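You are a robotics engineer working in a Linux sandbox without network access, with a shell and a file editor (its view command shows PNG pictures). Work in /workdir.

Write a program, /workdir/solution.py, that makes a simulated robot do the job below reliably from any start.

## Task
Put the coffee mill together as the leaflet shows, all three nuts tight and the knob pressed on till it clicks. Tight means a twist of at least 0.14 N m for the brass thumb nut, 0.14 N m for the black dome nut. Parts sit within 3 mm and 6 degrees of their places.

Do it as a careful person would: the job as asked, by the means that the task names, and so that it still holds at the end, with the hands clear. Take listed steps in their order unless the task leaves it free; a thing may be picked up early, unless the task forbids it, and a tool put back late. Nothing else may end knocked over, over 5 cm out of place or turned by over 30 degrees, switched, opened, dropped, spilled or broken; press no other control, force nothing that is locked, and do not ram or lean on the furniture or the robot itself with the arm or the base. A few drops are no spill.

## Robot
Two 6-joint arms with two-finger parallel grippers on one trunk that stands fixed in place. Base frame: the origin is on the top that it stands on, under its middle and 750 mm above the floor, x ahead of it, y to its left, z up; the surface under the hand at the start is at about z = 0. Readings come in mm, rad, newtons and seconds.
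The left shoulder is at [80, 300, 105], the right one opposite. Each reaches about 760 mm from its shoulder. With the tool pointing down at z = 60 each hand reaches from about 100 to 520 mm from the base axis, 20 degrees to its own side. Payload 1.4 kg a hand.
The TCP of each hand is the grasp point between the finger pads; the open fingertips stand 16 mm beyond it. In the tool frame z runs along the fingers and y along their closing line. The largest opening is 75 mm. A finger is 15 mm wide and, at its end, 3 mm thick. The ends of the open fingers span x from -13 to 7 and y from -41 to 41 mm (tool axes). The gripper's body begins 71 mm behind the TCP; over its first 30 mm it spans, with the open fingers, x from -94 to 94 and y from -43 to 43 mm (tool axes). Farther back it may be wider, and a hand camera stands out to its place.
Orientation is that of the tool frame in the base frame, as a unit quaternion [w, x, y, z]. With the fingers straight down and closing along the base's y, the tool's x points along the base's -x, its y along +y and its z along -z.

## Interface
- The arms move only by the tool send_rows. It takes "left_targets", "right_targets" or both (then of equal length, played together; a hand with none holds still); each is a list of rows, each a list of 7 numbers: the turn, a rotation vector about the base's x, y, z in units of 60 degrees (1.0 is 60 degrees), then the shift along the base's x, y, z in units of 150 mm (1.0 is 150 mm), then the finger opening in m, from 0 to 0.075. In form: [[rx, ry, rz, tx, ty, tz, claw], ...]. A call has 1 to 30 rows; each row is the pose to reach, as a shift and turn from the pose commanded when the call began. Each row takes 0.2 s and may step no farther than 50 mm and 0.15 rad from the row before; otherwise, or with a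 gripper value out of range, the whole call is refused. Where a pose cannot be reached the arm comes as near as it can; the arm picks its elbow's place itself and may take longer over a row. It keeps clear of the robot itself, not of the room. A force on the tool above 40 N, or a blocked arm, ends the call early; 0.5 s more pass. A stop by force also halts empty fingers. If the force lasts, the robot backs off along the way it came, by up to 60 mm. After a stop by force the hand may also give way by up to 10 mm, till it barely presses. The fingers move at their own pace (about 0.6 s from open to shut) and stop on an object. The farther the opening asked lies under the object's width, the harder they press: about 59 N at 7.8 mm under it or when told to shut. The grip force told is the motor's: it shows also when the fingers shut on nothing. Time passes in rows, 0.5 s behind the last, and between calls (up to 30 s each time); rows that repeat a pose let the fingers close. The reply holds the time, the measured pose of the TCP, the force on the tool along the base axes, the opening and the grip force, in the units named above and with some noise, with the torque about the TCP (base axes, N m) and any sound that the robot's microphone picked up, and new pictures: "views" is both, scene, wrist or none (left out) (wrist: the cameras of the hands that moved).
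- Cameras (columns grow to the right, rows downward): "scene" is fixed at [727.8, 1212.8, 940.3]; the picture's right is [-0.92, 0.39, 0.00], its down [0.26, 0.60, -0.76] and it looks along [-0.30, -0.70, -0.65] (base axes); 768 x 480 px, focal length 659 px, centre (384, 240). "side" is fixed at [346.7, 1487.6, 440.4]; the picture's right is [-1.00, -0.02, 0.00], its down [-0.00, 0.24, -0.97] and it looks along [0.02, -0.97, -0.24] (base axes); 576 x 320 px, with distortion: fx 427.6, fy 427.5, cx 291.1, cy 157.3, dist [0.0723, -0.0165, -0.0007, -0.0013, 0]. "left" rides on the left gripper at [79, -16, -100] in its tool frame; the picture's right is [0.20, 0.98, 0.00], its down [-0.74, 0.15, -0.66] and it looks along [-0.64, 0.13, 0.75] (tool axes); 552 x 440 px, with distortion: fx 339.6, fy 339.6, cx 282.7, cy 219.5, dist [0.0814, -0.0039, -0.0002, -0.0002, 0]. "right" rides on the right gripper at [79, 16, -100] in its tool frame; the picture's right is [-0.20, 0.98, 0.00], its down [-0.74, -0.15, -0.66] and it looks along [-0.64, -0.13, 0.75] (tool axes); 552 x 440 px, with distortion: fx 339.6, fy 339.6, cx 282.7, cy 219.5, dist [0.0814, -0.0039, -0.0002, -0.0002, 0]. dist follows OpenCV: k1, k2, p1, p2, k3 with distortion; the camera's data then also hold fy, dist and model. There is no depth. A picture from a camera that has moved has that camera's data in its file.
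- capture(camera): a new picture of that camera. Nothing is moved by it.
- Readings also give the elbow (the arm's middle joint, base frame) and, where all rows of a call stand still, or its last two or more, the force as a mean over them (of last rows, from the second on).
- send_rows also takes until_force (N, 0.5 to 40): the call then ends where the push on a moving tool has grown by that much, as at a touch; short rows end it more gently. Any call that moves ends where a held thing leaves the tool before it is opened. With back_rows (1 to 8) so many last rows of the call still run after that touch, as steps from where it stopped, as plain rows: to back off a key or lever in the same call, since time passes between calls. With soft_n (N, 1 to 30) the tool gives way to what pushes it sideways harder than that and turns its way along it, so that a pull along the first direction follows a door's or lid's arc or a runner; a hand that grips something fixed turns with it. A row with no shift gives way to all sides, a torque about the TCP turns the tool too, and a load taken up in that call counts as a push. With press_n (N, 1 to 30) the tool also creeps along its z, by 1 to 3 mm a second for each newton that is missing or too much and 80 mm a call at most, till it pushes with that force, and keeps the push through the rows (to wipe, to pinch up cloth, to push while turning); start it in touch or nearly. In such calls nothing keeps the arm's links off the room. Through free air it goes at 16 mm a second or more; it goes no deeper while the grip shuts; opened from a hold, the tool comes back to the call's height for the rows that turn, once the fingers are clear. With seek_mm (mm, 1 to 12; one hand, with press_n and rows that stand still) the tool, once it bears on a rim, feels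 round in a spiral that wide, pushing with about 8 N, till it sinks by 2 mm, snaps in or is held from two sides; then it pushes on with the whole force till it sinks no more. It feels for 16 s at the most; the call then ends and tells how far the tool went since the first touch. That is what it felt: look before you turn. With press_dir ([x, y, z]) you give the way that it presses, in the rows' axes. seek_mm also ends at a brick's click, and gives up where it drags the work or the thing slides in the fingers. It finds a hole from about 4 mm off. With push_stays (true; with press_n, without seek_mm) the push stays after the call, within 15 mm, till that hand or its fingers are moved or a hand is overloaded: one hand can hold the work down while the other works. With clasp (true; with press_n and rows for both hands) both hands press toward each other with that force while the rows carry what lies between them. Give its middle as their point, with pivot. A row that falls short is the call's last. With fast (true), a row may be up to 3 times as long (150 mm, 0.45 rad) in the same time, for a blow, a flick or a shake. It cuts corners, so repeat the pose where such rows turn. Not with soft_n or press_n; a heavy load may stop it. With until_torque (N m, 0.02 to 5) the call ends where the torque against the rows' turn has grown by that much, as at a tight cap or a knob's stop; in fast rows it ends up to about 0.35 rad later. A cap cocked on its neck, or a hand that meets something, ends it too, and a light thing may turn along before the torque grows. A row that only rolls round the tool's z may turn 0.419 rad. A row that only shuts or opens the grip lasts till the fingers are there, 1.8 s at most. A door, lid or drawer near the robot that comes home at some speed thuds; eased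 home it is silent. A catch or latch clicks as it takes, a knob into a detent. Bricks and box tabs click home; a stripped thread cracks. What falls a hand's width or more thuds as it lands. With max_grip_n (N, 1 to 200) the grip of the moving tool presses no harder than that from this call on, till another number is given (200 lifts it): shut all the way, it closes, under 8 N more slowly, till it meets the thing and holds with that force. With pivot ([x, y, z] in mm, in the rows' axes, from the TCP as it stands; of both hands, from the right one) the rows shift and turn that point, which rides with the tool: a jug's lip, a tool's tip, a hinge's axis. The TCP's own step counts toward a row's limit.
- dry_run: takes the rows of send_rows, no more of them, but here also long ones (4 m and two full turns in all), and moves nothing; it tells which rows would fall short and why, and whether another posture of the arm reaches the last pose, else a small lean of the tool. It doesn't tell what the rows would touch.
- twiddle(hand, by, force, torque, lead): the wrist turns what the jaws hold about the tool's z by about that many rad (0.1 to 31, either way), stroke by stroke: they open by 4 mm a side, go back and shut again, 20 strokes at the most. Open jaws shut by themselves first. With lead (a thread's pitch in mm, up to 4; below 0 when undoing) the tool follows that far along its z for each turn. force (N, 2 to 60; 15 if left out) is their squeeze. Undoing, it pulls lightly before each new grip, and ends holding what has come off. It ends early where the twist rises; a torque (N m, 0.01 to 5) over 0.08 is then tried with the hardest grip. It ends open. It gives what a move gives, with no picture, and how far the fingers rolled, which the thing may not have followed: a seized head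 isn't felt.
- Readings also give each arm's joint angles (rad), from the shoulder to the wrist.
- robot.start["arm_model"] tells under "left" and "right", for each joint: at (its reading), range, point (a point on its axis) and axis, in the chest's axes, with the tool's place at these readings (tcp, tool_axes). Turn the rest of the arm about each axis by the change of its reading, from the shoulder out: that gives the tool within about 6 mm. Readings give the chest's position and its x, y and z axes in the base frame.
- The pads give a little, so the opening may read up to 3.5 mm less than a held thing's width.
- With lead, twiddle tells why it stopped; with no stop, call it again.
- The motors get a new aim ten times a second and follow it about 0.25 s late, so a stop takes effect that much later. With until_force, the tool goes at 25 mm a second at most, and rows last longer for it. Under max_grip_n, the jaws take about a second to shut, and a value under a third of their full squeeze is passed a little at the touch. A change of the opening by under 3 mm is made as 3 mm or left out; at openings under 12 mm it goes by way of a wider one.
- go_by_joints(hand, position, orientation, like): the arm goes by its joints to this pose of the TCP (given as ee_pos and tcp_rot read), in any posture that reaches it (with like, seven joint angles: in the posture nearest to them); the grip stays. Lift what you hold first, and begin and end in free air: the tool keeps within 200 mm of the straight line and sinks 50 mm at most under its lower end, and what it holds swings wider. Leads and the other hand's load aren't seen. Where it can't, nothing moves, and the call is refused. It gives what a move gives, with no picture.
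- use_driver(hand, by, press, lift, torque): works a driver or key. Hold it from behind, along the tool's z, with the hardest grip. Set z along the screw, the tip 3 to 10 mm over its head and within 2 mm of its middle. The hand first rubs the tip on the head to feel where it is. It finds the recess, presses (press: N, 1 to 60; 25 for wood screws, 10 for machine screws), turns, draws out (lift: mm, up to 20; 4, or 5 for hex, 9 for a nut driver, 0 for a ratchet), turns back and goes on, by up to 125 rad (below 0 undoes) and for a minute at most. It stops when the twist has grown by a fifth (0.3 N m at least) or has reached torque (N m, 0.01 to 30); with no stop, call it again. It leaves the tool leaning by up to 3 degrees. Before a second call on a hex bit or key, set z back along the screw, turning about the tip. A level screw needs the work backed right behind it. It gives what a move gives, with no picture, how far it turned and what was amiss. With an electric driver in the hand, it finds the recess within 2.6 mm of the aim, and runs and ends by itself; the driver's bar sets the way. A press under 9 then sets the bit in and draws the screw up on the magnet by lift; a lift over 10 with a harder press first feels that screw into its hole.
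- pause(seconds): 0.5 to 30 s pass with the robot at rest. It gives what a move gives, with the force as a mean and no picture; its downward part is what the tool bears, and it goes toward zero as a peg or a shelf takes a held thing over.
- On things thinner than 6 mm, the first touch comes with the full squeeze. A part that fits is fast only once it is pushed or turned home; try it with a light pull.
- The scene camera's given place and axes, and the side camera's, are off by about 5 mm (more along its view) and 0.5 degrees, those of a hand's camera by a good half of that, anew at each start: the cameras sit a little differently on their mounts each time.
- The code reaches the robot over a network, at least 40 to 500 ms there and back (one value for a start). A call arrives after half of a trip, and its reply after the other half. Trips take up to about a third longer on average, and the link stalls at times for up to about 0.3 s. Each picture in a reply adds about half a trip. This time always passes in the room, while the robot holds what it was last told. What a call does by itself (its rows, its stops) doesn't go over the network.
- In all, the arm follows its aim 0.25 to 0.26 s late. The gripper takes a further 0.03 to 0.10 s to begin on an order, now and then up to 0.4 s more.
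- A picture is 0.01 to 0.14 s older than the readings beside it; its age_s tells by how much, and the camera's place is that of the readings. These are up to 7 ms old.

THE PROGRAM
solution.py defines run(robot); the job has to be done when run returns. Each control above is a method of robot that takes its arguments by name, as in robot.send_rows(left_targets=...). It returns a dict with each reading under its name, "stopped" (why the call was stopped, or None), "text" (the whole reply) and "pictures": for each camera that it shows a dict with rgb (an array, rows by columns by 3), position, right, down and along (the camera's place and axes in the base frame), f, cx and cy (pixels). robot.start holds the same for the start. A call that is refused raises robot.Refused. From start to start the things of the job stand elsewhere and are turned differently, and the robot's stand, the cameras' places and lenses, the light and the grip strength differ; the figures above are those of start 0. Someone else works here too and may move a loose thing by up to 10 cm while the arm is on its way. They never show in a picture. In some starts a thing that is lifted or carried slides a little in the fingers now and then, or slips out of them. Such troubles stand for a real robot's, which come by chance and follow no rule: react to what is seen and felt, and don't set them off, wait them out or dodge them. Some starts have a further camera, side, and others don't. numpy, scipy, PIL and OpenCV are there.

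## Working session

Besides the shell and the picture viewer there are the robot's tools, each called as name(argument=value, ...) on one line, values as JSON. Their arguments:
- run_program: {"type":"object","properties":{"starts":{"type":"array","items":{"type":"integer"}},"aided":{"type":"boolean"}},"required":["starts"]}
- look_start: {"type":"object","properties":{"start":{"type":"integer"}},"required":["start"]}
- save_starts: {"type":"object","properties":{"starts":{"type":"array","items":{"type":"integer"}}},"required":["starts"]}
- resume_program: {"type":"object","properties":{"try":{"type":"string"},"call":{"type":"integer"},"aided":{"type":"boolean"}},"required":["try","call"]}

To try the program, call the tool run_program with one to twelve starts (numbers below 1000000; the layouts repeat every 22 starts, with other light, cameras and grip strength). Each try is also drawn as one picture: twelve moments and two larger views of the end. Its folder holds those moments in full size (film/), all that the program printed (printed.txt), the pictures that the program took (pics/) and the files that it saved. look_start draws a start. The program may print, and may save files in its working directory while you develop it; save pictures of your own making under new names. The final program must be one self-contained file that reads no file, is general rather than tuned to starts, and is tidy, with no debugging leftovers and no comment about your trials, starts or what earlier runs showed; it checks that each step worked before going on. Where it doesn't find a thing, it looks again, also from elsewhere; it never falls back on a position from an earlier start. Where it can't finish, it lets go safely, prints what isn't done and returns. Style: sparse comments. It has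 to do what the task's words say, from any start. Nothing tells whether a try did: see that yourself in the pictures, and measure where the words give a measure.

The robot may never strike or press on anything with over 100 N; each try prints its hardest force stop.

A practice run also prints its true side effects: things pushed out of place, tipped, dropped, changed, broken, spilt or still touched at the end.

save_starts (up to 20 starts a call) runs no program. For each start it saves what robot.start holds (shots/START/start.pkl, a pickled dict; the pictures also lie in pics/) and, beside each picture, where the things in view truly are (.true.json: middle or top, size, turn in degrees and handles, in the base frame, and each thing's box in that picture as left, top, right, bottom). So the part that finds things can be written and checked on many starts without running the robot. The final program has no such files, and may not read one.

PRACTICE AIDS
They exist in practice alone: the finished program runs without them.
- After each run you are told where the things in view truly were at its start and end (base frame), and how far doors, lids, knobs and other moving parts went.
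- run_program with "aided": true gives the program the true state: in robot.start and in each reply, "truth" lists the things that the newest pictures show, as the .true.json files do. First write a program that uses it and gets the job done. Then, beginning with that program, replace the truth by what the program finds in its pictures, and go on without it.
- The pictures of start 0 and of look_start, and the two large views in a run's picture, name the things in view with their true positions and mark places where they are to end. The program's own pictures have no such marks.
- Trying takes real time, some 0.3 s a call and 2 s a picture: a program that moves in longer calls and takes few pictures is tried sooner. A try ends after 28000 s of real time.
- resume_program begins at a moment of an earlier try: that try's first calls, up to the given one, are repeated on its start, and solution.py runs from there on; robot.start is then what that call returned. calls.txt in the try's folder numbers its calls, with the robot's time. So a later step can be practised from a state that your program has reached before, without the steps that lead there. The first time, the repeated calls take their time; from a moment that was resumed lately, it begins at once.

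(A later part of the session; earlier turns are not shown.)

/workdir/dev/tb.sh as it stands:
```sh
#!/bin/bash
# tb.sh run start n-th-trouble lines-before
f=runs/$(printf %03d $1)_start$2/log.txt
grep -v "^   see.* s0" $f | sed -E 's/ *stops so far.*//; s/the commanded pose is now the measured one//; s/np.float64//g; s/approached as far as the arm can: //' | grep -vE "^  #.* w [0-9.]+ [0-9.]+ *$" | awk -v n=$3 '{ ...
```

run_program(starts=[266,270,273,283,272,276,286,267,269,278,281,285], aided=true)

```text
start 266: the program ran to its end; ended at 2165 s after 718 calls; force stops 0; side effects: none; picture: runs/031_start266/film.png
truly, at the start (base frame, mm): coffee mill body middle [387.0, 228.0, 47.0], turned -42.0 degrees; grounds drawer middle [258.0, 473.0, 21.0], turned -17.0 degrees; ring burr middle [96.0, 101.0, 11.0], turned -137.0 degrees; burr spindle middle [240.0, 168.0, 63.0], turned -126.0 degrees; copper hopper middle [669.0, 577.0, 23.0], turned 126.0 degrees; hopper lid middle [173.0, -49.0, 7.0], turned 123.0 degrees; grind wheel middle [-3.0, 228.0, 5.0], turned -61.0 degrees; steel crank middle [116.0, 407.0, 12.0], turned 155.0 degrees; brass thumb nut middle [480.0, 448.0, 8.0], turned -71.0 degrees; brass thumb nut middle [701.0, 433.0, 8.0], turned -168.0 degrees; black dome nut middle [313.0, 142.0, 10.0], turned -20.0 degrees; crank knob middle [508.0, 295.0, 13.0], turned 133.0 degrees; leaflet middle [598.0, 88.0, 133.0], turned -128.0 degrees; spindle block middle [240.0, 168.0, 7.0], turned -126.0 degrees
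truly, at the end (base frame, mm): coffee mill body middle [401.0, 220.0, 47.0], turned -135.0 degrees; grounds drawer middle [382.0, 240.0, 31.0], turned -135.0 degrees; ring burr middle [399.0, 220.0, 73.0], turned -135.0 degrees; burr spindle middle [400.0, 220.0, 111.0], turned -134.0 degrees; copper hopper middle [576.0, 459.0, 37.0], turned 163.0 degrees; hopper lid middle [173.0, -49.0, 7.0], turned 123.0 degrees; grind wheel middle [-3.0, 228.0, 5.0], turned -61.0 degrees; steel crank middle [116.0, 407.0, 12.0], turned 155.0 degrees; brass thumb nut middle [480.0, 448.0, 8.0], turned -71.0 degrees; brass thumb nut middle [701.0, 433.0, 8.0], turned -168.0 degrees; black dome nut middle [313.0, 142.0, 10.0], turned -20.0 degrees
not found: hopper
not found: hopper
not found: hopper
not found: hopper
not found: hopper
not found: hopper
Not in place: hopper, nut 1, nut 2, lid, wheel, crank, dome, knob
t 2165.3

start 270: the program ran to its end; ended at 1266 s after 551 calls; force stops 0; side effects: none; picture: runs/031_start270/film.png
truly, at the start (base frame, mm): coffee mill body middle [130.0, 463.0, 47.0], turned 163.0 degrees; grounds drawer middle [326.0, 480.0, 21.0], turned 71.0 degrees; ring burr middle [292.0, 323.0, 11.0], turned 72.0 degrees; burr spindle middle [192.0, 116.0, 63.0], turned -67.0 degrees; copper hopper middle [257.0, 734.0, 23.0], turned 16.0 degrees; hopper lid middle [325.0, 229.0, 7.0], turned -89.0 degrees; grind wheel middle [383.0, -94.0, 5.0], turned 22.0 degrees; steel crank middle [179.0, 236.0, 12.0], turned -47.0 degrees; brass thumb nut middle [49.0, 641.0, 8.0], turned -70.0 degrees; brass thumb nut middle [506.0, 647.0, 8.0], turned 123.0 degrees; black dome nut middle [130.0, -11.0, 10.0], turned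 -80.0 degrees; crank knob middle [416.0, 610.0, 13.0], turned 178.0 degrees; ring shelf middle [341.0, -370.0, 6.0], turned -90.0 degrees; leaflet middle [527.0, 165.0, 133.0], turned -89.0 degrees; wooden pillar middle [228.0, -380.0, 60.0], turned -90.0 degrees; wooden pillar middle [228.0, -430.0, 60.0], turned -90.0 degrees
truly, at the end (base frame, mm): coffee mill body middle [298.0, 25.0, 47.0], turned -46.0 degrees; grounds drawer middle [278.0, 6.0, 31.0], turned -46.0 degrees; ring burr middle [297.0, 24.0, 73.0], turned -46.0 degrees; burr spindle middle [298.0, 23.0, 111.0], turned -47.0 degrees; copper hopper middle [297.0, 23.0, 99.0], turned -46.0 degrees; hopper lid middle [297.0, 24.0, 129.0], turned -114.0 degrees; grind wheel middle [297.0, 24.0, 141.0], turned -30.0 degrees; steel crank middle [179.0, 236.0, 12.0], turned -47.0 degrees; brass thumb nut middle [226.0, 25.0, 89.0], turned 135.0 degrees; brass thumb nut middle [370.0, 23.0, 89.0], turned 26.0 degrees; black dome nut middle [130.0, -11.0, 10.0], turned -80.0 degrees; crank knob middle [416.0, 610.0, 13.0], turned 178.0 degrees; wooden pillar middle [228.0, -430.0, 60.0], turned -90.0 degrees; wooden pillar middle [228.0, -380.0, 60.0], turned -90.0 degrees; wooden pillar middle [176.0, -430.0, 60.0], turned -90.0 degrees; wooden pillar middle [228.0, -480.0, 60.0], turned -90.0 degrees
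row 1 steps farther than a row can; nothing moved
the wheel slipped out of the fingers
the crank is out of reach
the crank is out of reach
the crank is out of reach
the crank is out of reach
the crank is out of reach
the crank is out of reach
Not in place: crank, dome, knob
t 1266.0

start 273: the program ran to its end; ended at 2670 s after 3177 calls; force stops 0; side effects: none; picture: runs/031_start273/film.png
truly, at the start (base frame, mm): coffee mill body middle [290.0, 23.0, 47.0], turned 57.0 degrees; grounds drawer middle [405.0, 376.0, 21.0], turned -166.0 degrees; ring burr middle [230.0, 186.0, 11.0], turned -118.0 degrees; burr spindle middle [165.0, 109.0, 63.0], turned -138.0 degrees; copper hopper middle [520.0, 554.0, 23.0], turned 97.0 degrees; hopper lid middle [123.0, -113.0, 7.0], turned -47.0 degrees; grind wheel middle [378.0, 223.0, 5.0], turned 121.0 degrees; steel crank middle [88.0, 153.0, 12.0], turned -128.0 degrees; brass thumb nut middle [775.0, 386.0, 8.0], turned -32.0 degrees; brass thumb nut middle [606.0, 255.0, 8.0], turned 168.0 degrees; black dome nut middle [103.0, 7.0, 10.0], turned -29.0 degrees; crank knob middle [580.0, 354.0, 13.0], turned -41.0 degrees; spindle block middle [165.0, 109.0, 7.0], turned -138.0 degrees; leaflet middle [554.0, -21.0, 133.0], turned -131.0 degrees; ring shelf middle [-92.0, -361.0, 6.0], turned -135.0 degrees
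truly, at the end (base frame, mm): coffee mill body middle [282.0, 15.0, 47.0], turned 134.0 degrees; grounds drawer middle [302.0, 34.0, 31.0], turned 134.0 degrees; ring burr middle [282.0, 15.0, 73.0], turned -46.0 degrees; burr spindle middle [282.0, 16.0, 111.0], turned -135.0 degrees; copper hopper middle [283.0, 16.0, 99.0], turned -46.0 degrees; hopper lid middle [283.0, 15.0, 129.0], turned -10.0 degrees; grind wheel middle [283.0, 15.0, 141.0], turned 88.0 degrees; steel crank middle [88.0, 153.0, 12.0], turned -128.0 degrees; brass thumb nut middle [355.0, 15.0, 89.0], turned -66.0 degrees; brass thumb nut middle [210.0, 16.0, 89.0], turned 103.0 degrees; black dome nut middle [402.0, 212.0, 10.0], turned 172.0 degrees; crank knob middle [283.0, 450.0, 20.0], turned -61.0 degrees
the crank could not be taken
the crank could not be taken
the crank could not be taken
the crank could not be taken
the crank could not be taken
the crank is out of reach
Not in place: crank, dome, knob
t 2669.9

start 283: the program ran to its end; ended at 2306 s after 848 calls; force stops 0; side effects: none; picture: runs/031_start283/film.png
truly, at the start (base frame, mm): coffee mill body middle [360.0, 249.0, 47.0], turned -149.0 degrees; grounds drawer middle [362.0, 473.0, 21.0], turned -48.0 degrees; ring burr middle [140.0, 53.0, 11.0], turned 121.0 degrees; burr spindle middle [268.0, 92.0, 63.0], turned -171.0 degrees; copper hopper middle [687.0, 371.0, 23.0], turned 24.0 degrees; hopper lid middle [141.0, -99.0, 7.0], turned -148.0 degrees; grind wheel middle [81.0, 102.0, 5.0], turned -17.0 degrees; steel crank middle [169.0, 343.0, 12.0], turned 176.0 degrees; brass thumb nut middle [544.0, 531.0, 8.0], turned -171.0 degrees; brass thumb nut middle [561.0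, 330.0, 8.0], turned -29.0 degrees; black dome nut middle [-34.0, 125.0, 10.0], turned -109.0 degrees; crank knob middle [797.0, 528.0, 13.0], turned -25.0 degrees; leaflet middle [513.0, 63.0, 133.0], turned -140.0 degrees; spindle block middle [268.0, 92.0, 7.0], turned -171.0 degrees
truly, at the end (base frame, mm): coffee mill body middle [360.0, 248.0, 47.0], turned -149.0 degrees; grounds drawer middle [345.0, 272.0, 31.0], turned -149.0 degrees; ring burr middle [360.0, 249.0, 73.0], turned -149.0 degrees; burr spindle middle [360.0, 249.0, 111.0], turned -74.0 degrees; copper hopper middle [361.0, 249.0, 99.0], turned 31.0 degrees; hopper lid middle [360.0, 249.0, 129.0], turned -93.0 degrees; grind wheel middle [360.0, 249.0, 141.0], turned 22.0 degrees; steel crank middle [324.0, 228.0, 158.0], turned -149.0 degrees; brass thumb nut middle [378.0, 319.0, 89.0], turned 142.0 degrees; brass thumb nut middle [342.0, 179.0, 89.0], turned -25.0 degrees; black dome nut middle [359.0, 249.0, 164.0], turned -117.0 degrees; crank knob middle [826.0, 520.0, 13.0], turned 0.0 degrees
the nut 1 slipped out of the fingers
the nut 1 is not in its place
the dome is not in its place
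the knob is out of reach
the knob is out of reach
the knob is out of reach
the knob is out of reach
the knob is out of reach
the knob is out of reach
Not in place: knob
t 2305.5

start 272: the program ran to its end; ended at 2111 s after 999 calls; force stops 1, the hardest at 40 N; side effects: none; picture: runs/031_start272/film.png
truly, at the start (base frame, mm): coffee mill body middle [216.0, 375.0, 47.0], turned 149.0 degrees; grounds drawer middle [398.0, 208.0, 21.0], turned -157.0 degrees; ring burr middle [70.0, 98.0, 11.0], turned 117.0 degrees; burr spindle middle [152.0, 168.0, 63.0], turned -129.0 degrees; copper hopper middle [535.0, 612.0, 23.0], turned 119.0 degrees; hopper lid middle [16.0, -121.0, 7.0], turned -40.0 degrees; grind wheel middle [101.0, 24.0, 5.0], turned -16.0 degrees; steel crank middle [264.0, -48.0, 12.0], turned 177.0 degrees; brass thumb nut middle [701.0, 292.0, 8.0], turned 179.0 degrees; brass thumb nut middle [554.0, 421.0, 8.0], turned 96.0 degrees; black dome nut middle [148.0, -16.0, 10.0], turned -89.0 degrees; crank knob middle [448.0, 416.0, 13.0], turned -93.0 degrees; spindle block middle [152.0, 168.0, 7.0], turned -129.0 degrees; leaflet middle [530.0, -30.0, 133.0], turned -131.0 degrees; ring shelf middle [-92.0, -361.0, 6.0], turned -135.0 degrees
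truly, at the end (base frame, mm): coffee mill body middle [314.0, 352.0, 47.0], turned 31.0 degrees; grounds drawer middle [329.0, 328.0, 31.0], turned 31.0 degrees; ring burr middle [314.0, 351.0, 73.0], turned -149.0 degrees; burr spindle middle [315.0, 351.0, 111.0], turned -166.0 degrees; copper hopper middle [315.0, 350.0, 99.0], turned 31.0 degrees; hopper lid middle [316.0, 351.0, 129.0], turned -150.0 degrees; grind wheel middle [316.0, 351.0, 141.0], turned 87.0 degrees; steel crank middle [352.0, 371.0, 158.0], turned 29.0 degrees; brass thumb nut middle [297.0, 281.0, 89.0], turned 163.0 degrees; brass thumb nut middle [333.0, 421.0, 89.0], turned 73.0 degrees; black dome nut middle [317.0, 351.0, 165.0], turned 85.0 degrees; crank knob middle [391.0, 392.0, 173.0], turned -118.0 degrees
the drawer is not in its place
the hopper slipped out of the fingers
the dome is not in its place
the dome is not in its place
The mill is put together.
t 2111.0

start 276: the program ran to its end; ended at 1498 s after 686 calls; force stops 0; side effects: none; picture: runs/031_start276/film.png
truly, at the start (base frame, mm): coffee mill body middle [245.0, 439.0, 47.0], turned -119.0 degrees; grounds drawer middle [271.0, 737.0, 21.0], turned -67.0 degrees; ring burr middle [348.0, 287.0, 11.0], turned 57.0 degrees; burr spindle middle [249.0, 263.0, 63.0], turned -120.0 degrees; copper hopper middle [64.0, 713.0, 23.0], turned 178.0 degrees; hopper lid middle [327.0, 47.0, 7.0], turned 90.0 degrees; grind wheel middle [226.0, -32.0, 5.0], turned 38.0 degrees; steel crank middle [123.0, 195.0, 12.0], turned 91.0 degrees; brass thumb nut middle [297.0, 628.0, 8.0], turned 61.0 degrees; brass thumb nut middle [185.0, 866.0, 8.0], turned 13.0 degrees; black dome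 nut middle [100.0, 430.0, 10.0], turned -42.0 degrees; crank knob middle [307.0, 918.0, 13.0], turned 110.0 degrees; leaflet middle [534.0, 280.0, 133.0], turned -81.0 degrees; ring shelf middle [341.0, -270.0, 6.0], turned -90.0 degrees; wooden pillar middle [228.0, -280.0, 60.0], turned -90.0 degrees; wooden pillar middle [228.0, -330.0, 60.0], turned -90.0 degrees
truly, at the end (base frame, mm): coffee mill body middle [226.0, 120.0, 47.0], turned 74.0 degrees; grounds drawer middle [253.0, 113.0, 31.0], turned 74.0 degrees; ring burr middle [227.0, 120.0, 73.0], turned 74.0 degrees; burr spindle middle [227.0, 120.0, 111.0], turned 60.0 degrees; copper hopper middle [227.0, 120.0, 99.0], turned 74.0 degrees; hopper lid middle [227.0, 121.0, 129.0], turned 57.0 degrees; grind wheel middle [227.0, 121.0, 141.0], turned 34.0 degrees; steel crank middle [238.0, 161.0, 158.0], turned 76.0 degrees; brass thumb nut middle [262.0, 57.0, 89.0], turned -60.0 degrees; brass thumb nut middle [192.0, 183.0, 89.0], turned -152.0 degrees; black dome nut middle [228.0, 121.0, 164.0], turned -10.0 degrees; crank knob middle [249.0, 204.0, 173.0], turned -1.0 degrees; wooden pillar middle [228.0, -380.0, 60.0], turned -90.0 degrees; wooden pillar middle [176.0, -380.0, 60.0], turned -90.0 degrees; valve needle middle [202.0, -428.0, 62.0], turned -90.0 degrees; wooden pillar middle [228.0, -330.0, 60.0], turned -90.0 degrees
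The mill is put together.
t 1498.0

start 286: the program ran to its end; ended at 1512 s after 669 calls; force stops 0; side effects: none; picture: runs/031_start286/film.png
truly, at the start (base frame, mm): coffee mill body middle [452.0, 196.0, 47.0], turned -42.0 degrees; grounds drawer middle [291.0, 322.0, 21.0], turned -68.0 degrees; ring burr middle [15.0, 135.0, 11.0], turned 83.0 degrees; burr spindle middle [188.0, 161.0, 63.0], turned -154.0 degrees; copper hopper middle [549.0, 561.0, 23.0], turned 9.0 degrees; hopper lid middle [96.0, -66.0, 7.0], turned -33.0 degrees; grind wheel middle [256.0, -2.0, 5.0], turned 45.0 degrees; steel crank middle [309.0, 98.0, 12.0], turned 171.0 degrees; brass thumb nut middle [690.0, 477.0, 8.0], turned -57.0 degrees; brass thumb nut middle [535.0, 265.0, 8.0], turned 50.0 degrees; black dome nut middle [209.0, 67.0, 10.0], turned 104.0 degrees; crank knob middle [470.0, 364.0, 13.0], turned 75.0 degrees; spindle block middle [188.0, 161.0, 7.0], turned -154.0 degrees; leaflet middle [609.0, 32.0, 133.0], turned -130.0 degrees
truly, at the end (base frame, mm): coffee mill body middle [452.0, 196.0, 47.0], turned -42.0 degrees; grounds drawer middle [434.0, 174.0, 31.0], turned -42.0 degrees; ring burr middle [451.0, 196.0, 73.0], turned 138.0 degrees; burr spindle middle [451.0, 195.0, 111.0], turned 33.0 degrees; copper hopper middle [451.0, 195.0, 99.0], turned -41.0 degrees; hopper lid middle [451.0, 195.0, 129.0], turned 54.0 degrees; grind wheel middle [451.0, 195.0, 141.0], turned 85.0 degrees; steel crank middle [482.0, 167.0, 158.0], turned -42.0 degrees; brass thumb nut middle [523.0, 199.0, 89.0], turned -102.0 degrees; black dome nut middle [452.0, 194.0, 164.0], turned 150.0 degrees; crank knob middle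 [515.0, 137.0, 173.0], turned 10.0 degrees
The mill is put together.
t 1511.5

start 267: the program ran to its end; ended at 2551 s after 947 calls; force stops 2, the hardest at 50 N; side effects: none; picture: runs/031_start267/film.png
truly, at the start (base frame, mm): coffee mill body middle [282.0, 364.0, 47.0], turned -11.0 degrees; grounds drawer middle [365.0, 145.0, 21.0], turned 54.0 degrees; ring burr middle [201.0, 138.0, 11.0], turned -145.0 degrees; burr spindle middle [115.0, 86.0, 63.0], turned -163.0 degrees; copper hopper middle [411.0, 560.0, 23.0], turned 111.0 degrees; hopper lid middle [-94.0, 75.0, 7.0], turned 134.0 degrees; grind wheel middle [311.0, 24.0, 5.0], turned -104.0 degrees; steel crank middle [242.0, -61.0, 12.0], turned -135.0 degrees; brass thumb nut middle [454.0, 394.0, 8.0], turned 147.0 degrees; brass thumb nut middle [226.0, 228.0, 8.0], turned -44.0 degrees; black dome nut middle [37.0, 132.0, 10.0], turned 118.0 degrees; crank knob middle [593.0, 490.0, 13.0], turned -92.0 degrees; leaflet middle [458.0, -35.0, 133.0], turned -136.0 degrees; spindle block middle [115.0, 86.0, 7.0], turned -163.0 degrees
truly, at the end (base frame, mm): coffee mill body middle [334.0, 321.0, 47.0], turned 14.0 degrees; grounds drawer middle [341.0, 294.0, 31.0], turned 14.0 degrees; ring burr middle [335.0, 321.0, 73.0], turned -165.0 degrees; burr spindle middle [334.0, 320.0, 111.0], turned -107.0 degrees; copper hopper middle [335.0, 320.0, 99.0], turned 14.0 degrees; hopper lid middle [334.0, 319.0, 129.0], turned -171.0 degrees; grind wheel middle [334.0, 319.0, 141.0], turned -30.0 degrees; steel crank middle [373.0, 307.0, 158.0], turned -16.0 degrees; brass thumb nut middle [297.0, 259.0, 89.0], turned 144.0 degrees; brass thumb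 nut middle [372.0, 382.0, 89.0], turned -66.0 degrees; black dome nut middle [335.0, 318.0, 165.0], turned 88.0 degrees; crank knob middle [504.0, 349.0, 13.0], turned -47.0 degrees
the lid slipped out of the fingers
the dome is not in its place
not found: crank
the dome is not in its place
the knob is not in its place
the knob is out of reach
the knob is out of reach
the knob is out of reach
the knob is out of reach
the knob is out of reach
Not in place: knob
t 2550.6

start 269: the program ran to its end; ended at 1474 s after 719 calls; force stops 0; side effects: none; picture: runs/031_start269/film.png
truly, at the start (base frame, mm): coffee mill body middle [393.0, 152.0, 47.0], turned -143.0 degrees; grounds drawer middle [319.0, 458.0, 21.0], turned 116.0 degrees; ring burr middle [102.0, -103.0, 11.0], turned -5.0 degrees; burr spindle middle [218.0, 76.0, 63.0], turned -130.0 degrees; copper hopper middle [224.0, 269.0, 23.0], turned 130.0 degrees; hopper lid middle [293.0, -22.0, 7.0], turned -5.0 degrees; grind wheel middle [182.0, -76.0, 5.0], turned 122.0 degrees; steel crank middle [101.0, 142.0, 12.0], turned 3.0 degrees; brass thumb nut middle [499.0, 273.0, 8.0], turned -97.0 degrees; brass thumb nut middle [596.0, 464.0, 8.0], turned -30.0 degrees; black dome nut middle [-35.0, -71.0, 10.0], turned -3.0 degrees; crank knob middle [618.0, 370.0, 13.0], turned 105.0 degrees; spindle block middle [218.0, 76.0, 7.0], turned -130.0 degrees; leaflet middle [550.0, -15.0, 133.0], turned -134.0 degrees; ring shelf middle [-92.0, -361.0, 6.0], turned -135.0 degrees
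truly, at the end (base frame, mm): coffee mill body middle [394.0, 152.0, 47.0], turned -143.0 degrees; grounds drawer middle [377.0, 175.0, 31.0], turned -143.0 degrees; ring burr middle [392.0, 153.0, 73.0], turned 37.0 degrees; burr spindle middle [393.0, 153.0, 111.0], turned -68.0 degrees; copper hopper middle [393.0, 154.0, 99.0], turned -144.0 degrees; hopper lid middle [393.0, 153.0, 129.0], turned 22.0 degrees; grind wheel middle [393.0, 153.0, 141.0], turned 167.0 degrees; steel crank middle [359.0, 129.0, 158.0], turned -143.0 degrees; brass thumb nut middle [382.0, 82.0, 89.0], turned -155.0 degrees; brass thumb nut middle [403.0, 225.0, 89.0], turned -70.0 degrees; black dome nut middle [392.0, 153.0, 164.0], turned -129.0 degrees; crank knob middle [324.0, 102.0, 173.0], turned 178.0 degrees
the right arm is held up
The mill is put together.
t 1473.7

start 278: the program ran to its end; ended at 1489 s after 729 calls; force stops 0; side effects: none; picture: runs/031_start278/film.png
truly, at the start (base frame, mm): coffee mill body middle [294.0, 462.0, 47.0], turned 84.0 degrees; grounds drawer middle [106.0, 494.0, 21.0], turned 87.0 degrees; ring burr middle [185.0, 250.0, 11.0], turned 69.0 degrees; burr spindle middle [175.0, 137.0, 63.0], turned -71.0 degrees; copper hopper middle [97.0, 740.0, 23.0], turned 60.0 degrees; hopper lid middle [319.0, 67.0, 7.0], turned -176.0 degrees; grind wheel middle [151.0, -95.0, 5.0], turned -119.0 degrees; steel crank middle [359.0, -110.0, 12.0], turned -170.0 degrees; brass thumb nut middle [262.0, 691.0, 8.0], turned 31.0 degrees; brass thumb nut middle [287.0, 346.0, 8.0], turned 8.0 degrees; black dome nut middle [103.0, 147.0, 10.0], turned -88.0 degrees; crank knob middle [397.0, 627.0, 13.0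], turned 3.0 degrees; leaflet middle [530.0, 362.0, 133.0], turned -97.0 degrees; ring shelf middle [341.0, -370.0, 6.0], turned -90.0 degrees; wooden pillar middle [228.0, -380.0, 60.0], turned -90.0 degrees; wooden pillar middle [228.0, -430.0, 60.0], turned -90.0 degrees
truly, at the end (base frame, mm): coffee mill body middle [311.0, 195.0, 47.0], turned 0.0 degrees; grounds drawer middle [312.0, 167.0, 31.0], turned 0.0 degrees; ring burr middle [311.0, 194.0, 73.0], turned 1.0 degrees; burr spindle middle [312.0, 194.0, 111.0], turned 164.0 degrees; copper hopper middle [311.0, 193.0, 99.0], turned 0.0 degrees; hopper lid middle [312.0, 193.0, 129.0], turned -171.0 degrees; grind wheel middle [312.0, 193.0, 141.0], turned -80.0 degrees; steel crank middle [354.0, 192.0, 158.0], turned -1.0 degrees; brass thumb nut middle [261.0, 143.0, 89.0], turned -100.0 degrees; brass thumb nut middle [362.0, 246.0, 89.0], turned -50.0 degrees; black dome nut middle [313.0, 193.0, 164.0], turned 8.0 degrees; crank knob middle [398.0, 191.0, 173.0], turned 101.0 degrees; wooden pillar middle [228.0, -380.0, 60.0], turned -90.0 degrees; wooden pillar middle [228.0, -430.0, 60.0], turned -90.0 degrees; wooden pillar middle [176.0, -380.0, 60.0], turned -90.0 degrees; wooden pillar middle [176.0, -430.0, 60.0], turned -90.0 degrees
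The mill is put together.
t 1489.4

start 281: the program ran to its end; ended at 1484 s after 700 calls; force stops 6, the hardest at 53 N; side effects: none; picture: runs/031_start281/film.png
truly, at the start (base frame, mm): coffee mill body middle [224.0, 350.0, 47.0], turned 90.0 degrees; grounds drawer middle [202.0, 500.0, 21.0], turned -87.0 degrees; ring burr middle [370.0, 282.0, 11.0], turned -8.0 degrees; burr spindle middle [279.0, 173.0, 63.0], turned -90.0 degrees; copper hopper middle [226.0, 821.0, 23.0], turned 65.0 degrees; hopper lid middle [388.0, 14.0, 7.0], turned -3.0 degrees; grind wheel middle [111.0, 164.0, 5.0], turned -124.0 degrees; steel crank middle [215.0, 34.0, 12.0], turned 19.0 degrees; brass thumb nut middle [392.0, 626.0, 8.0], turned 160.0 degrees; brass thumb nut middle [-1.0, 459.0, 8.0], turned 147.0 degrees; black dome nut middle [210.0, 94.0, 10.0], turned 92.0 degrees; crank knob middle [46.0, 593.0, 13.0], turned -12.0 degrees; ring shelf middle [341.0, -320.0, 6.0], turned -90.0 degrees; leaflet middle [535.0, 379.0, 133.0], turned -91.0 degrees; wooden pillar middle [228.0, -330.0, 60.0], turned -90.0 degrees; wooden pillar middle [228.0, -380.0, 60.0], turned -90.0 degrees
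truly, at the end (base frame, mm): coffee mill body middle [336.0, 310.0, 47.0], turned -179.0 degrees; grounds drawer middle [335.0, 338.0, 31.0], turned -179.0 degrees; ring burr middle [335.0, 311.0, 73.0], turned 1.0 degrees; burr spindle middle [336.0, 311.0, 111.0], turned -25.0 degrees; copper hopper middle [336.0, 311.0, 99.0], turned 1.0 degrees; hopper lid middle [336.0, 311.0, 129.0], turned 33.0 degrees; grind wheel middle [335.0, 311.0, 141.0], turned -85.0 degrees; steel crank middle [329.0, 270.0, 158.0], turned -100.0 degrees; brass thumb nut middle [386.0, 363.0, 89.0], turned 109.0 degrees; brass thumb nut middle [285.0, 259.0, 88.0], turned -24.0 degrees; black dome nut middle [336.0, 310.0, 164.0], turned 58.0 degrees; crank knob middle [242.0, 295.0, 13.0], turned 80.0 degrees; wooden pillar middle [228.0, -430.0, 60.0], turned -90.0 degrees; wooden pillar middle [228.0, -380.0, 60.0], turned -90.0 degrees; wooden pillar middle [176.0, -430.0, 60.0], turned -90.0 degrees; wooden pillar middle [176.0, -380.0, 60.0], turned -90.0 degrees
the knob is not in its place
the knob is not in its place
the knob is out of reach
the knob is out of reach
the knob is out of reach
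the knob is out of reach
Not in place: knob
t 1484.1

start 285: the program ran to its end; ended at 1109 s after 509 calls; force stops 0; side effects: none; picture: runs/031_start285/film.png
truly, at the start (base frame, mm): coffee mill body middle [395.0, 213.0, 47.0], turned 124.0 degrees; grounds drawer middle [423.0, 462.0, 21.0], turned -57.0 degrees; ring burr middle [210.0, 377.0, 11.0], turned 74.0 degrees; burr spindle middle [187.0, 202.0, 63.0], turned -104.0 degrees; copper hopper middle [541.0, 617.0, 23.0], turned 113.0 degrees; hopper lid middle [37.0, 131.0, 7.0], turned 140.0 degrees; grind wheel middle [193.0, -112.0, 5.0], turned -175.0 degrees; steel crank middle [245.0, 50.0, 12.0], turned 174.0 degrees; brass thumb nut middle [535.0, 288.0, 8.0], turned -147.0 degrees; brass thumb nut middle [614.0, 528.0, 8.0], turned 119.0 degrees; black dome nut middle [234.0, 281.0, 10.0], turned -159.0 degrees; crank knob middle [685.0, 349.0, 13.0], turned 177.0 degrees; spindle block middle [187.0, 202.0, 7.0], turned -104.0 degrees; leaflet middle [509.0, -3.0, 133.0], turned -133.0 degrees; ring shelf middle [-92.0, -290.0, 6.0], turned -135.0 degrees
truly, at the end (base frame, mm): coffee mill body middle [393.0, 212.0, 47.0], turned 125.0 degrees; grounds drawer middle [416.0, 227.0, 31.0], turned 125.0 degrees; ring burr middle [394.0, 212.0, 73.0], turned -55.0 degrees; burr spindle middle [394.0, 213.0, 111.0], turned -57.0 degrees; copper hopper middle [394.0, 213.0, 99.0], turned -55.0 degrees; hopper lid middle [37.0, 131.0, 7.0], turned 140.0 degrees; grind wheel middle [193.0, -112.0, 5.0], turned -175.0 degrees; steel crank middle [245.0, 50.0, 12.0], turned 174.0 degrees; brass thumb nut middle [323.0, 225.0, 89.0], turned -165.0 degrees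; brass thumb nut middle [465.0, 200.0, 95.0], turned 81.0 degrees; black dome nut middle [234.0, 281.0, 10.0], turned -159.0 degrees; crank knob middle [685.0, 349.0, 13.0], turned 177.0 degrees
the left hand cannot reach
the left hand cannot reach
the left hand cannot reach
the left hand cannot reach
the left hand cannot reach
the left hand cannot reach
Not in place: nut 2, lid, wheel, crank, dome, knob
t 1108.5
```

```bash
cd /workdir; sort -k3 -n /tmp/mon.txt | head -2; bash dev/tb.sh 31 266 1 32 220; echo; grep -n "TROUBLE" runs/031_start270/log.txt | cut -c1-200 | head -3; bash dev/tb.sh 31 270 1 6
```

```text
  follow_up (3, ['hopper'], 232, 'real 1065')
  follow_up (4, ['hopper'], 235, 'real 1073')
  follow_up (5, ['hopper'], 237, 'real 1078')
  follow_up (6, ['hopper'], 239, 'real 1082')
  follow_up (7, ['hopper'], 241, 'real 1085')
  follow_up (8, ['hopper'], 243, 'real 1091')
  follow_up (9, ['hopper'], 245, 'real 1095')
  follow_up (10, ['hopper'], 247, 'real 1099')
  follow_up (11, ['hopper'], 249, 'real 1104')
  follow_up (12, ['hopper'], 252, 'real 1113')
  follow_up (13, ['hopper'], 255, 'real 1124')
  recognise ('hopper', (0.05), 259)
  inspect ('NOTHING', 'hopper', array([580., 442.,  22.]), (array([  4., -17., -15.]), 163.0, 79), 259)
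  follow_up (14, ['hopper'], 259, 'real 1138')
  follow_up (15, ['hopper'], 261, 'real 1142')
  follow_up (16, ['hopper'], 263, 'real 1146')
  follow_up (17, ['hopper'], 265, 'real 1149')
  follow_up (18, ['hopper'], 267, 'real 1152')
  follow_up (19, ['hopper'], 269, 'real 1156')
  follow_up (20, ['hopper'], 272, 'real 1162')
  follow_up (21, ['hopper'], 274, 'real 1166')
  follow_up (22, ['hopper'], 277, 'real 1175')
  follow_up (23, ['hopper'], 279, 'real 1181')
  follow_up (24, ['hopper'], 281, 'real 1187')
  follow_up (25, ['hopper'], 283, 'real 1193')
  follow_up (26, ['hopper'], 286, 'real 1199')
  follow_up (27, ['hopper'], 289, 'real 1207')
  follow_up (28, ['hopper'], 292, 'real 1214')
  follow_up (29, ['hopper'], 295, 'real 1224')
  follow_up (30, ['hopper'], 298, 'real 1233')
  follow_up (31, ['hopper'], 300, 'real 1237')
!! TROUBLE Stuck('not found: hopper') call 300 work advance advance fit insert fetch find_lost

255:!! TROUBLE Refused('row 1 steps farther than a row can; nothing moved') call 325 work advance advance fit_nut tighten stroke send send call _answer
397:!! TROUBLE Slipped('the wheel slipped out of the fingers') call 501 work advance advance fit insert fetch take line follow play <genexpr> send send
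446:!! TROUBLE Stuck('the crank is out of reach') call 548 work advance advance fit insert fetch rearrange
  #318 send t759 n13 l [390.0, 27.3, 100.8] F [0.7, 0.5, -0.9] T [0.01, -0.06, 0.01] w 0.0 8.0 stopped in row 3 (left hand): the held thing left the tool; 
  stroke 112>-59 at 78 f15 False tq 0.01 w0.0
  stroke 112>-59 at -59 f200 True tq 0.11 w0.0
  stroke 112>-59 at -59 f200 True tq 0.10 w0.0
  #324 send t782 n15 l [401.4, 15.3, 107.4] F [1.2, 0.7, -1.0] T [0.01, -0.05, 0.04] w 33.8 0.0  left hand out of reach, row 1 (row 1: the arm can't take that pose from this posture; short by 0.0 mm and 0.07 rad)
!! TROUBLE Refused('row 1 steps farther than a row can; nothing moved') call 325 work advance advance fit_nut tighten stroke send send call _answersort: cannot read: /tmp/mon.txt: No such file or directory
```

View /workdir/runs/031_start266/film.png

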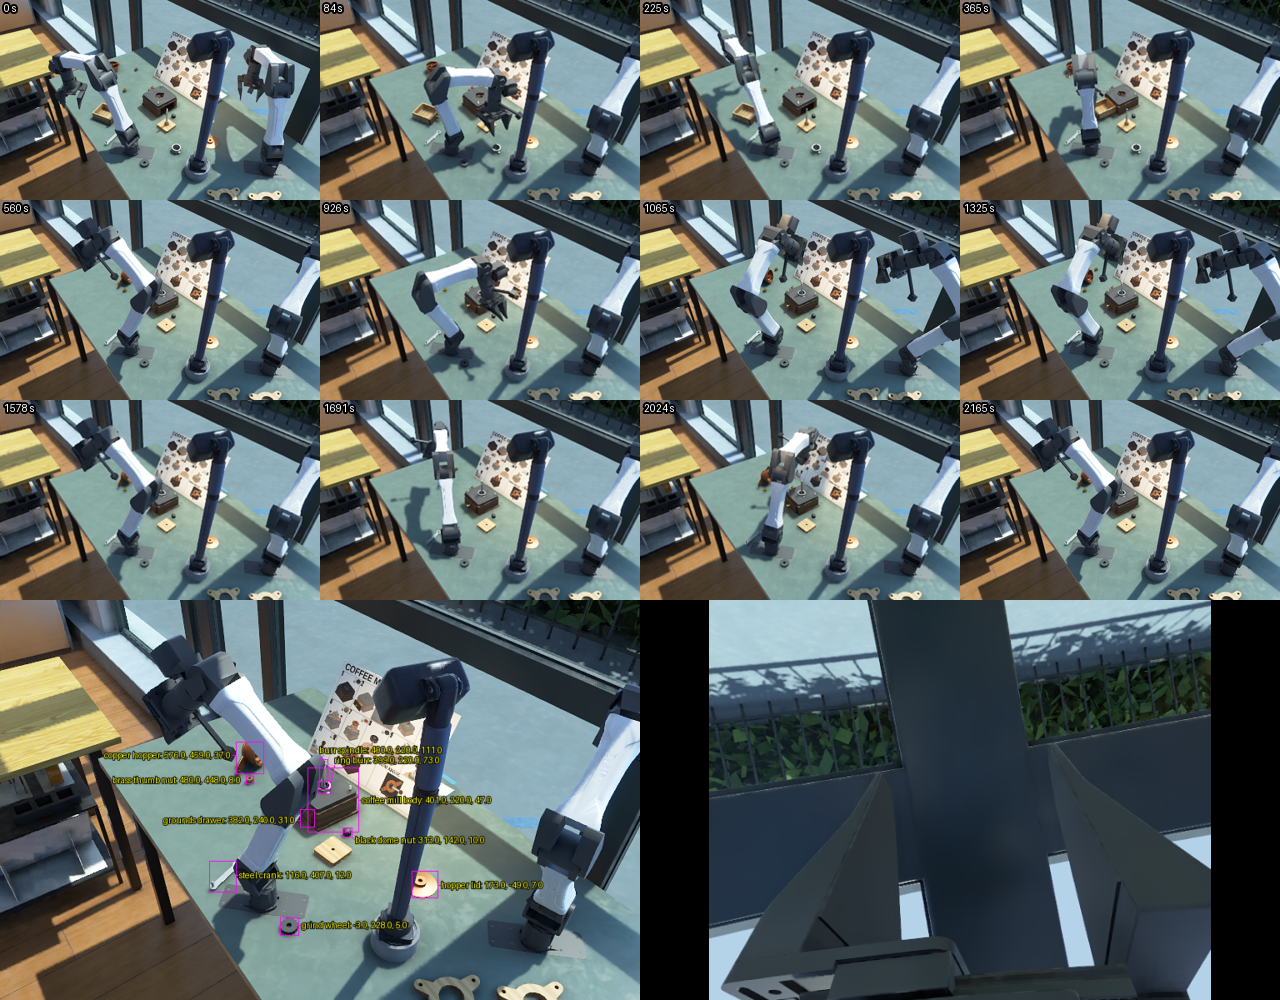

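```bash
cd /workdir && ls -la /tmp/mon.txt; ps aux | grep mon.sh | head -2; awk '/CK spindle/{p=1} p' runs/031_start266/log.txt | head -32 | cut -c1-230; grep -n "hopper" src/25_parts.py; sed -n 1,100p src/25_parts.py
```

```text
agent     2279  0.0  0.0   4320  2644 ?        S    06:28   0:00 grep mon.sh
== CK spindle call 191 t 493.7 real 985
  to_seat none hopper
  to_spot hopper left w3 lean54 q[ 0.39  0.94  1.01  0.25 -0.13 -0.16] to 323/21/119 tilt0
   see#196 hopper s0.70 p0.47 inn [ 0.8  0.2  1.1  0.3 -0.   4. ] MOVED
   see#198 hopper s0.74 p0.55 inn [-0.7  0.4 -0.5  0.3 -0.1 -3.9] MOVED
   see#200 hopper s0.76 p0.66 inn [ 2.7 -0.4  0.2 -0.2 -0.1  0.5] MOVED
   see#206 hopper s0.76 p0.65 inn [ 0.5  2.3  0.6  0.1 -0.5  3.9] MOVED
   truth hopper [661.0, 573.0, 53.0] 130.0 2 [26.0, 79.0] est-true [ 8.3 -4.1  0.7] yaw 130.3 tilt 2.5
  take (True, 'hopper', 3.5, 'level 36.5/36.5', 'call', 206, 't', 516.5, None)
  #207 send t520 n16 l [559.8, 495.3, 160.1] F [0.1, -1.2, -0.2] T [0.01, 0.0, -0.02] w 0.0 46.4 stopped in row 5 (left hand): the held thing left the tool; the commanded pose is now the measured one
   see#210 hopper FAILED 0.14 p0.66 [ 2.1  0.7  5.2  0.8 -4.1 -1.9]
   see#210 hopper FAILED 0.18 p0.66 [  7.1  -6.5  14.5  -2.9 -23.3 -14.5]
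   see#217 hopper FAILED 0.14 p0.50 [ 1.2 -2.4 -0.9  0.9  0.1 -1.1]
   see#217 hopper FAILED 0.16 p0.50 [  2.2 -19.2   2.3  -0.2  -1.1  16.4]
   see#219 hopper FAILED 0.04 p0.97 [ 0.5  0.7  0.9  0.3 -0.  -0.1]
   see#219 hopper FAILED 0.04 p0.97 [ 0.7  0.4  0.7  0.3 -0.4 -1.1]
   see#219 nut 1 s0.72 p1.00 inn [ 1.  -1.6 -0.2 -0.1  0.   0.2] 
   see#221 body s0.72 p0.53 inn [-2.1 -2.2 -0.1 -0.2  0.2  0.1] 
   see#221 hopper FAILED 0.04 p0.78 [ 1.3  2.4 -0.4  0.   0.1 -2.1]
   see#221 hopper FAILED 0.04 p0.78 [2.1 0.6 0.9 0.6 0.  1.1]
   see#221 drawer s0.83 p0.51 inn [-1.3 -1.1  1.3  0.7  1.7  0.6] 
   see#221 nut 1 s0.72 p1.00 inn [-0.1 -0.3 -0.1 -0.   0.   0.6] 
  lose ('LOST', 'hopper', array([360., 420.,  23.]))
   truth hopper [576.0, 459.0, 37.0] 163.0 79 [-54.0, 128.0] est-true [-216.5  -39.5  -14.1] yaw 120.0 tilt 0.0
  put ('hopper', array([-0.2,  0.6,  0. ,  0. ,  0. , -0. ]), None)
   see#223 nut 1 s0.76 p1.00 inn [ 0.6  2.5 -0.4  0.   0.1 -0.2] 
  recognise ('hopper', None, 223)
  inspect ('NOTHING', 'hopper', array([360., 420.,  23.]), (array([-216.,  -39.,  -14.]), 163.0, 79), 223)
  follow_up (0, ['hopper'], 226, 'real 1045')
  follow_up (1, ['hopper'], 229, 'real 1053')
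  follow_up (2, ['hopper'], 232, 'real 1064')
  follow_up (3, ['hopper'], 232, 'real 1065')
33:    hopper = [rod(33.7, 0, EAR, n=20), prism(np.vstack([ear, np.negative(ear)]), 0, EAR, frame=DIAGONAL),
37:    hopper += [rod(3.9, 0, EAR, True, at) for at in studs]
51:            "block": Solid(block, 2, 1.5, turns=4), "hopper": Solid(hopper, 1.6, 1.2, turns=2),
# ---------------------------------------------------------------- the kit, each part upright with its foot at z = 0

STUD = 51.3
STUD_TOP = 93.0
PLATE = 76.0
POCKET = 62.0
FRONT = -65.0
SILL = 9.5
EAR = 4.5
CRANK = 85.0
SPINDLE_TOP = 105.0
FORWARD = pose(R=rx(PI / 2))
DIAGONAL = flat(0, 0, PI / 4)
BOARD = pose((0, -95, 0), rx(60 * DEG))


def kit():
    studs = [flat(s * STUD, s * STUD) for s in (1, -1)]
    body = [prism(rounded(65.1, 65.1, 8.1), POCKET, PLATE), box(-65, 65, FRONT, 65, SILL, 54.2),
            prism(rounded(68.1, 68.1, 4.7, 2), 54.2, POCKET), box(-69.9, 69.9, FRONT, 69.9, 0, SILL),
            box(-46.2, 46.2, FRONT, 46, SILL, 54.2, True), prism(circle(21.9, 16), POCKET, PLATE, True),
            box(-27.6, 27.6, -4.85, 4.85, POCKET, PLATE, True), rod(4.5, 54.2, POCKET, True),
            box(7.5, 16.8, -9.1, 9.1, 54.2, POCKET, True), box(-16.8, -7.5, -9.1, 9.1, 54.2, POCKET, True)]
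    body += [rod(2.7, PLATE, STUD_TOP, frame=at) for at in studs]
    drawer = [box(-44.45, 44.45, 0, 107.35, 0, 35.6), box(-39.6, 39.6, 0, 102.45, 4.2, 35.6, True),
              box(-51.75, 51.75, -7.9, 0, 0, 41.5),
              lathe([(4, 7.9), (4, 19.1), (8.8, 21.1), (8.8, 26.3), (5.5, 28.6)], frame=pose((0, 0, 21.3)) @ FORWARD)]
    ring = [rod(20.85, 0, 21.7, n=40), box(-26.5, 26.5, -4.1, 4.1, 0, 11.5), lathe([(13.4, 0), (16.3, 21.7)], True)]
    spindle = [rod(4, -8, 0), lathe([(12.1, 0), (12.4, 5.9), (6.5, 20.4)]), rod(4.92, 20.4, 84),
               box(-3.35, 3.35, -3.35, 3.35, 84, 92.4), rod(2.75, 92.4, SPINDLE_TOP)]
    block = [prism(rounded(35, 35, 6, 3), 0, 14)]
    ear = [(30, -14.2)] + [(72.55 + 12.1 * math.sin(a), -12.1 * math.cos(a)) for a in np.linspace(0, PI, 7)] + [(30, 14.2)]
    hopper = [rod(33.7, 0, EAR, n=20), prism(np.vstack([ear, np.negative(ear)]), 0, EAR, frame=DIAGONAL),
              lathe([(27, EAR), (27, 12.2), (40.1, 35.9), (40.1, 45.8)]), rod(22, 0, 10.3, True),
              lathe([(17.1, 10.3), (37, 35.9), (37, 45.8)], True), box(-37.8, 37.8, -2.1, 2.1, 37.7, 45.8),
              rod(9.4, 36.5, 45.8), rod(5.7, 36.5, 45.8, True)]
    hopper += [rod(3.9, 0, EAR, True, at) for at in studs]
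    nut = [rod(6.8, 0, 5), rod(10.6, 5, 14.7), rod(3.7, 0, 14.7, True)]
    lid = [lathe([(41.1, 0), (41.1, 2.7), (14.95, 5.4), (14.95, 13.6)]), rod(5.2, 0, 13.6, True)]
    wheel = [rod(19.45, 0, 9.6, n=40), rod(5.6, 0, 9.6, True)]
    crank = [rod(11.75, 0, 7.4, n=14), rod(8.9, 0, 7.4, frame=flat(CRANK, 0), n=14), box(0, CRANK, -7, 7, 0, 7.4),
             rod(2.95, 7.4, 23.2, frame=flat(CRANK, 0)), box(-4, 4, -4, 4, 0, 7.4, True)]
    dome = [lathe([(10.75, 0), (10.75, 12.3), (9, 16.4), (5.1, 19.2), (0.5, 20)])]
    knob = [lathe([(9.9, 0), (9.9, 18.4), (14.4, 26.7), (13.9, 31.5), (12.6, 34.4), (6.9, 38.4), (0.5, 40)]),
            rod(3.5, 0, 16, True)]
    wedge = prism([(-95, 0), (56.5, 262.5), (96.5, 0)], -212, 212, frame=pose(R=np.eye(3)[[2, 0, 1]]))
    easel = Solid([wedge], 6, 6, rough=8)
    easel.keep_edges(np.minimum(easel.N1[:, 1], easel.N2[:, 1]) < -0.5)
    return {"body": Solid(body, 2, 1.5), "drawer": Solid(drawer, 2, 1.5), "ring": Solid(ring, turns=2),
            "spindle": Solid(spindle, 1, 0.8, turns=4, crisp=0.8, tilts=(95.3,)),
            "block": Solid(block, 2, 1.5, turns=4), "hopper": Solid(hopper, 1.6, 1.2, turns=2),
            "nut": Solid(nut, 1, 0.8, turns=0, crisp=0.8, tilts=(0, 52.8, 90, 180)), "lid": Solid(lid, turns=0),
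            "wheel": Solid(wheel, turns=0, crisp=0.7), "crank": Solid(crank, crisp=0.9), "easel": easel,
            "dome": Solid(dome, 1, 0.8, turns=0, tilts=(0, 90)), "knob": Solid(knob, turns=0, tilts=(80.4, 0))}


# ---------------------------------------------------------------- the gripper, in tool axes

TIP = 15.0
PAD = vec(-1.5, 0, 11)
OPEN = 75.0
FINGER = [(-75, 5.6, 3.95, 23, -64), (-63.5, 5.7, 3.05, 22.9, -48.7), (-30.8, 5.8, 0.95, 7.25, -11.2),
          (-5.4, 5.9, -0.5, 2.6, 14.7)]
SLIDE = (-94, 6, -48, 48, -95, -62)


def finger(side, width=0.0):
    sections = [(x0, x1, *sorted((side * y0, side * y1)), z) for x0, x1, y0, y1, z in FINGER]
    return loft(sections, frame=pose((0, side * width / 2, 0)))


def finger_skin():
    x0, x1, y0, y1, z = np.array(FINGER).T
    points = []
    for level in (14.7, 12, 8, 4, 0, -5, -11, -18, -26, -35, -45, -55):
        a, b, c, d = (np.interp(level, z, v) for v in (x0, x1, y0, y1))
        points += [(x, y, level) for x in np.linspace(a, b, 4 if level > 5 else 6) for y in (c, d)]
    return np.array(points)

ls: cannot access '/tmp/mon.txt': No such file or directory
```

```bash
cd /workdir && awk '/CK nut 1/{p=1} p' runs/031_start270/log.txt | grep -v "^   see.* s0" | head -24 | cut -c1-250; echo ...; awk '/CK wheel/{p=1} p' runs/031_start270/log.txt | head -8 | cut -c1-200; echo == 273;  awk '/CK wheel/{p=1} p' runs/031_start273/log.txt | grep -v "^   see.* s0" | grep -v "truth\|take (\|put (" | head -16 | cut -c1-200
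```

```text
== CK nut 1 call 365 t 911.1 real 1716
  to_seat nut 2 left w22 lean12 q[1.61 0.28 1.88 0.74 0.07 0.09]
   truth nut 2 [49.0, 643.0, 52.0] -61.0 1 [44.0, 60.0] est-true [-10.2   2.6   0.5] yaw 5.5 tilt 0.7
  take (True, 'nut 2', 19.5, 'level 2.9/4.5', 'call', 379, 't', 931.6, None)
  sink 8.0 [ 0.4  2.5 13.1  0.5 -0.  -0.2] F[ 1.2 -1.3  4.7]
  peck (12.5, True, array([-1.3,  0.3,  6.7,  0.1,  0.2,  0.1]))
  sink 2.2 [-1.1  0.4  6.5  0.1  0.2  0.1] F[ 0.8 -1.8  4.8]
  stroke 90>-52 at -52 f15 True tq 0.15 w20.0
  stroke 90>-52 at -52 f15 True tq 0.04 w20.0
  stroke 90>-52 at -52 f15 True tq 0.10 w20.0
  stroke 90>-52 at -52 f15 True tq 0.10 w20.1
  stroke 90>-52 at -52 f15 True tq 0.01 w20.1
  stroke 90>-52 at -51 f15 True tq 0.15 w20.1
  stroke 90>-52 at -52 f15 True tq 0.15 w20.1
  stroke 90>-52 at -51 f15 True tq 0.10 w20.1
  stroke 90>-52 at -51 f15 True tq 0.10 w20.1
  stroke 90>-52 at -52 f15 True tq 0.12 w20.1
  stroke 90>-52 at -52 f15 True tq 0.14 w20.1
  stroke 90>-52 at -52 f15 True tq 0.10 w20.0
  stroke 90>-52 at -52 f15 True tq 0.10 w20.0
  stroke 90>-52 at -51 f15 True tq 0.08 w20.0
  stroke 90>-52 at -51 f15 True tq 0.12 w20.0
  stroke 90>-52 at -52 f15 True tq 0.15 w19.9
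  #433 send t1108 n10 l [225.9, 16.6, 105.5] F [-0.8, 1.2, -0.1] T [-0.04, -0.07, -0.02] w 20.6 16.2 stopped in row 3 (left hand): the torque grew by the amount asked; the commanded pose is now the measured one
...
== CK wheel call 548 t 1256.1 real 2363
  to_seat none crank
  to_spot none crank
!! TROUBLE Stuck('the crank is out of reach') call 548 work advance advance fit insert fetch rearrange
  to_seat none crank
  to_spot none crank
!! TROUBLE Stuck('the crank is out of reach') call 550 work advance advance fit insert fetch rearrange
  to_seat none crank
== 273
== CK wheel call 465 t 1010.8 real 1997
  to_seat none crank
  to_spot none crank
  to_spot dome left w21 lean6 q[-1.36  0.24  1.98  0.88 -0.02  0.05] to 342/-74/0 tilt0
  to_seat none crank
  to_spot none crank
  to_spot dome left w21 lean12 q[-1.29  0.3   1.91  0.8   0.02  0.24] to 379/-71/-15 tilt0
  to_seat none crank
  to_spot none crank
  to_spot dome left w21 lean12 q[-1.24  0.42  1.73  0.84 -0.04 -0.07] to 364/-80/-30 tilt0
  to_seat none crank
  to_spot none crank
  to_spot dome left w21 lean6 q[-1.4   0.46  1.67  0.96 -0.02  0.09] to 342/-74/-45 tilt0
  to_seat none crank
  to_spot none crank
  to_spot dome left w21 lean12 q[-1.3   0.29  1.91  0.79 -0.09 -0.26] to 379/-71/-30 tilt0
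```

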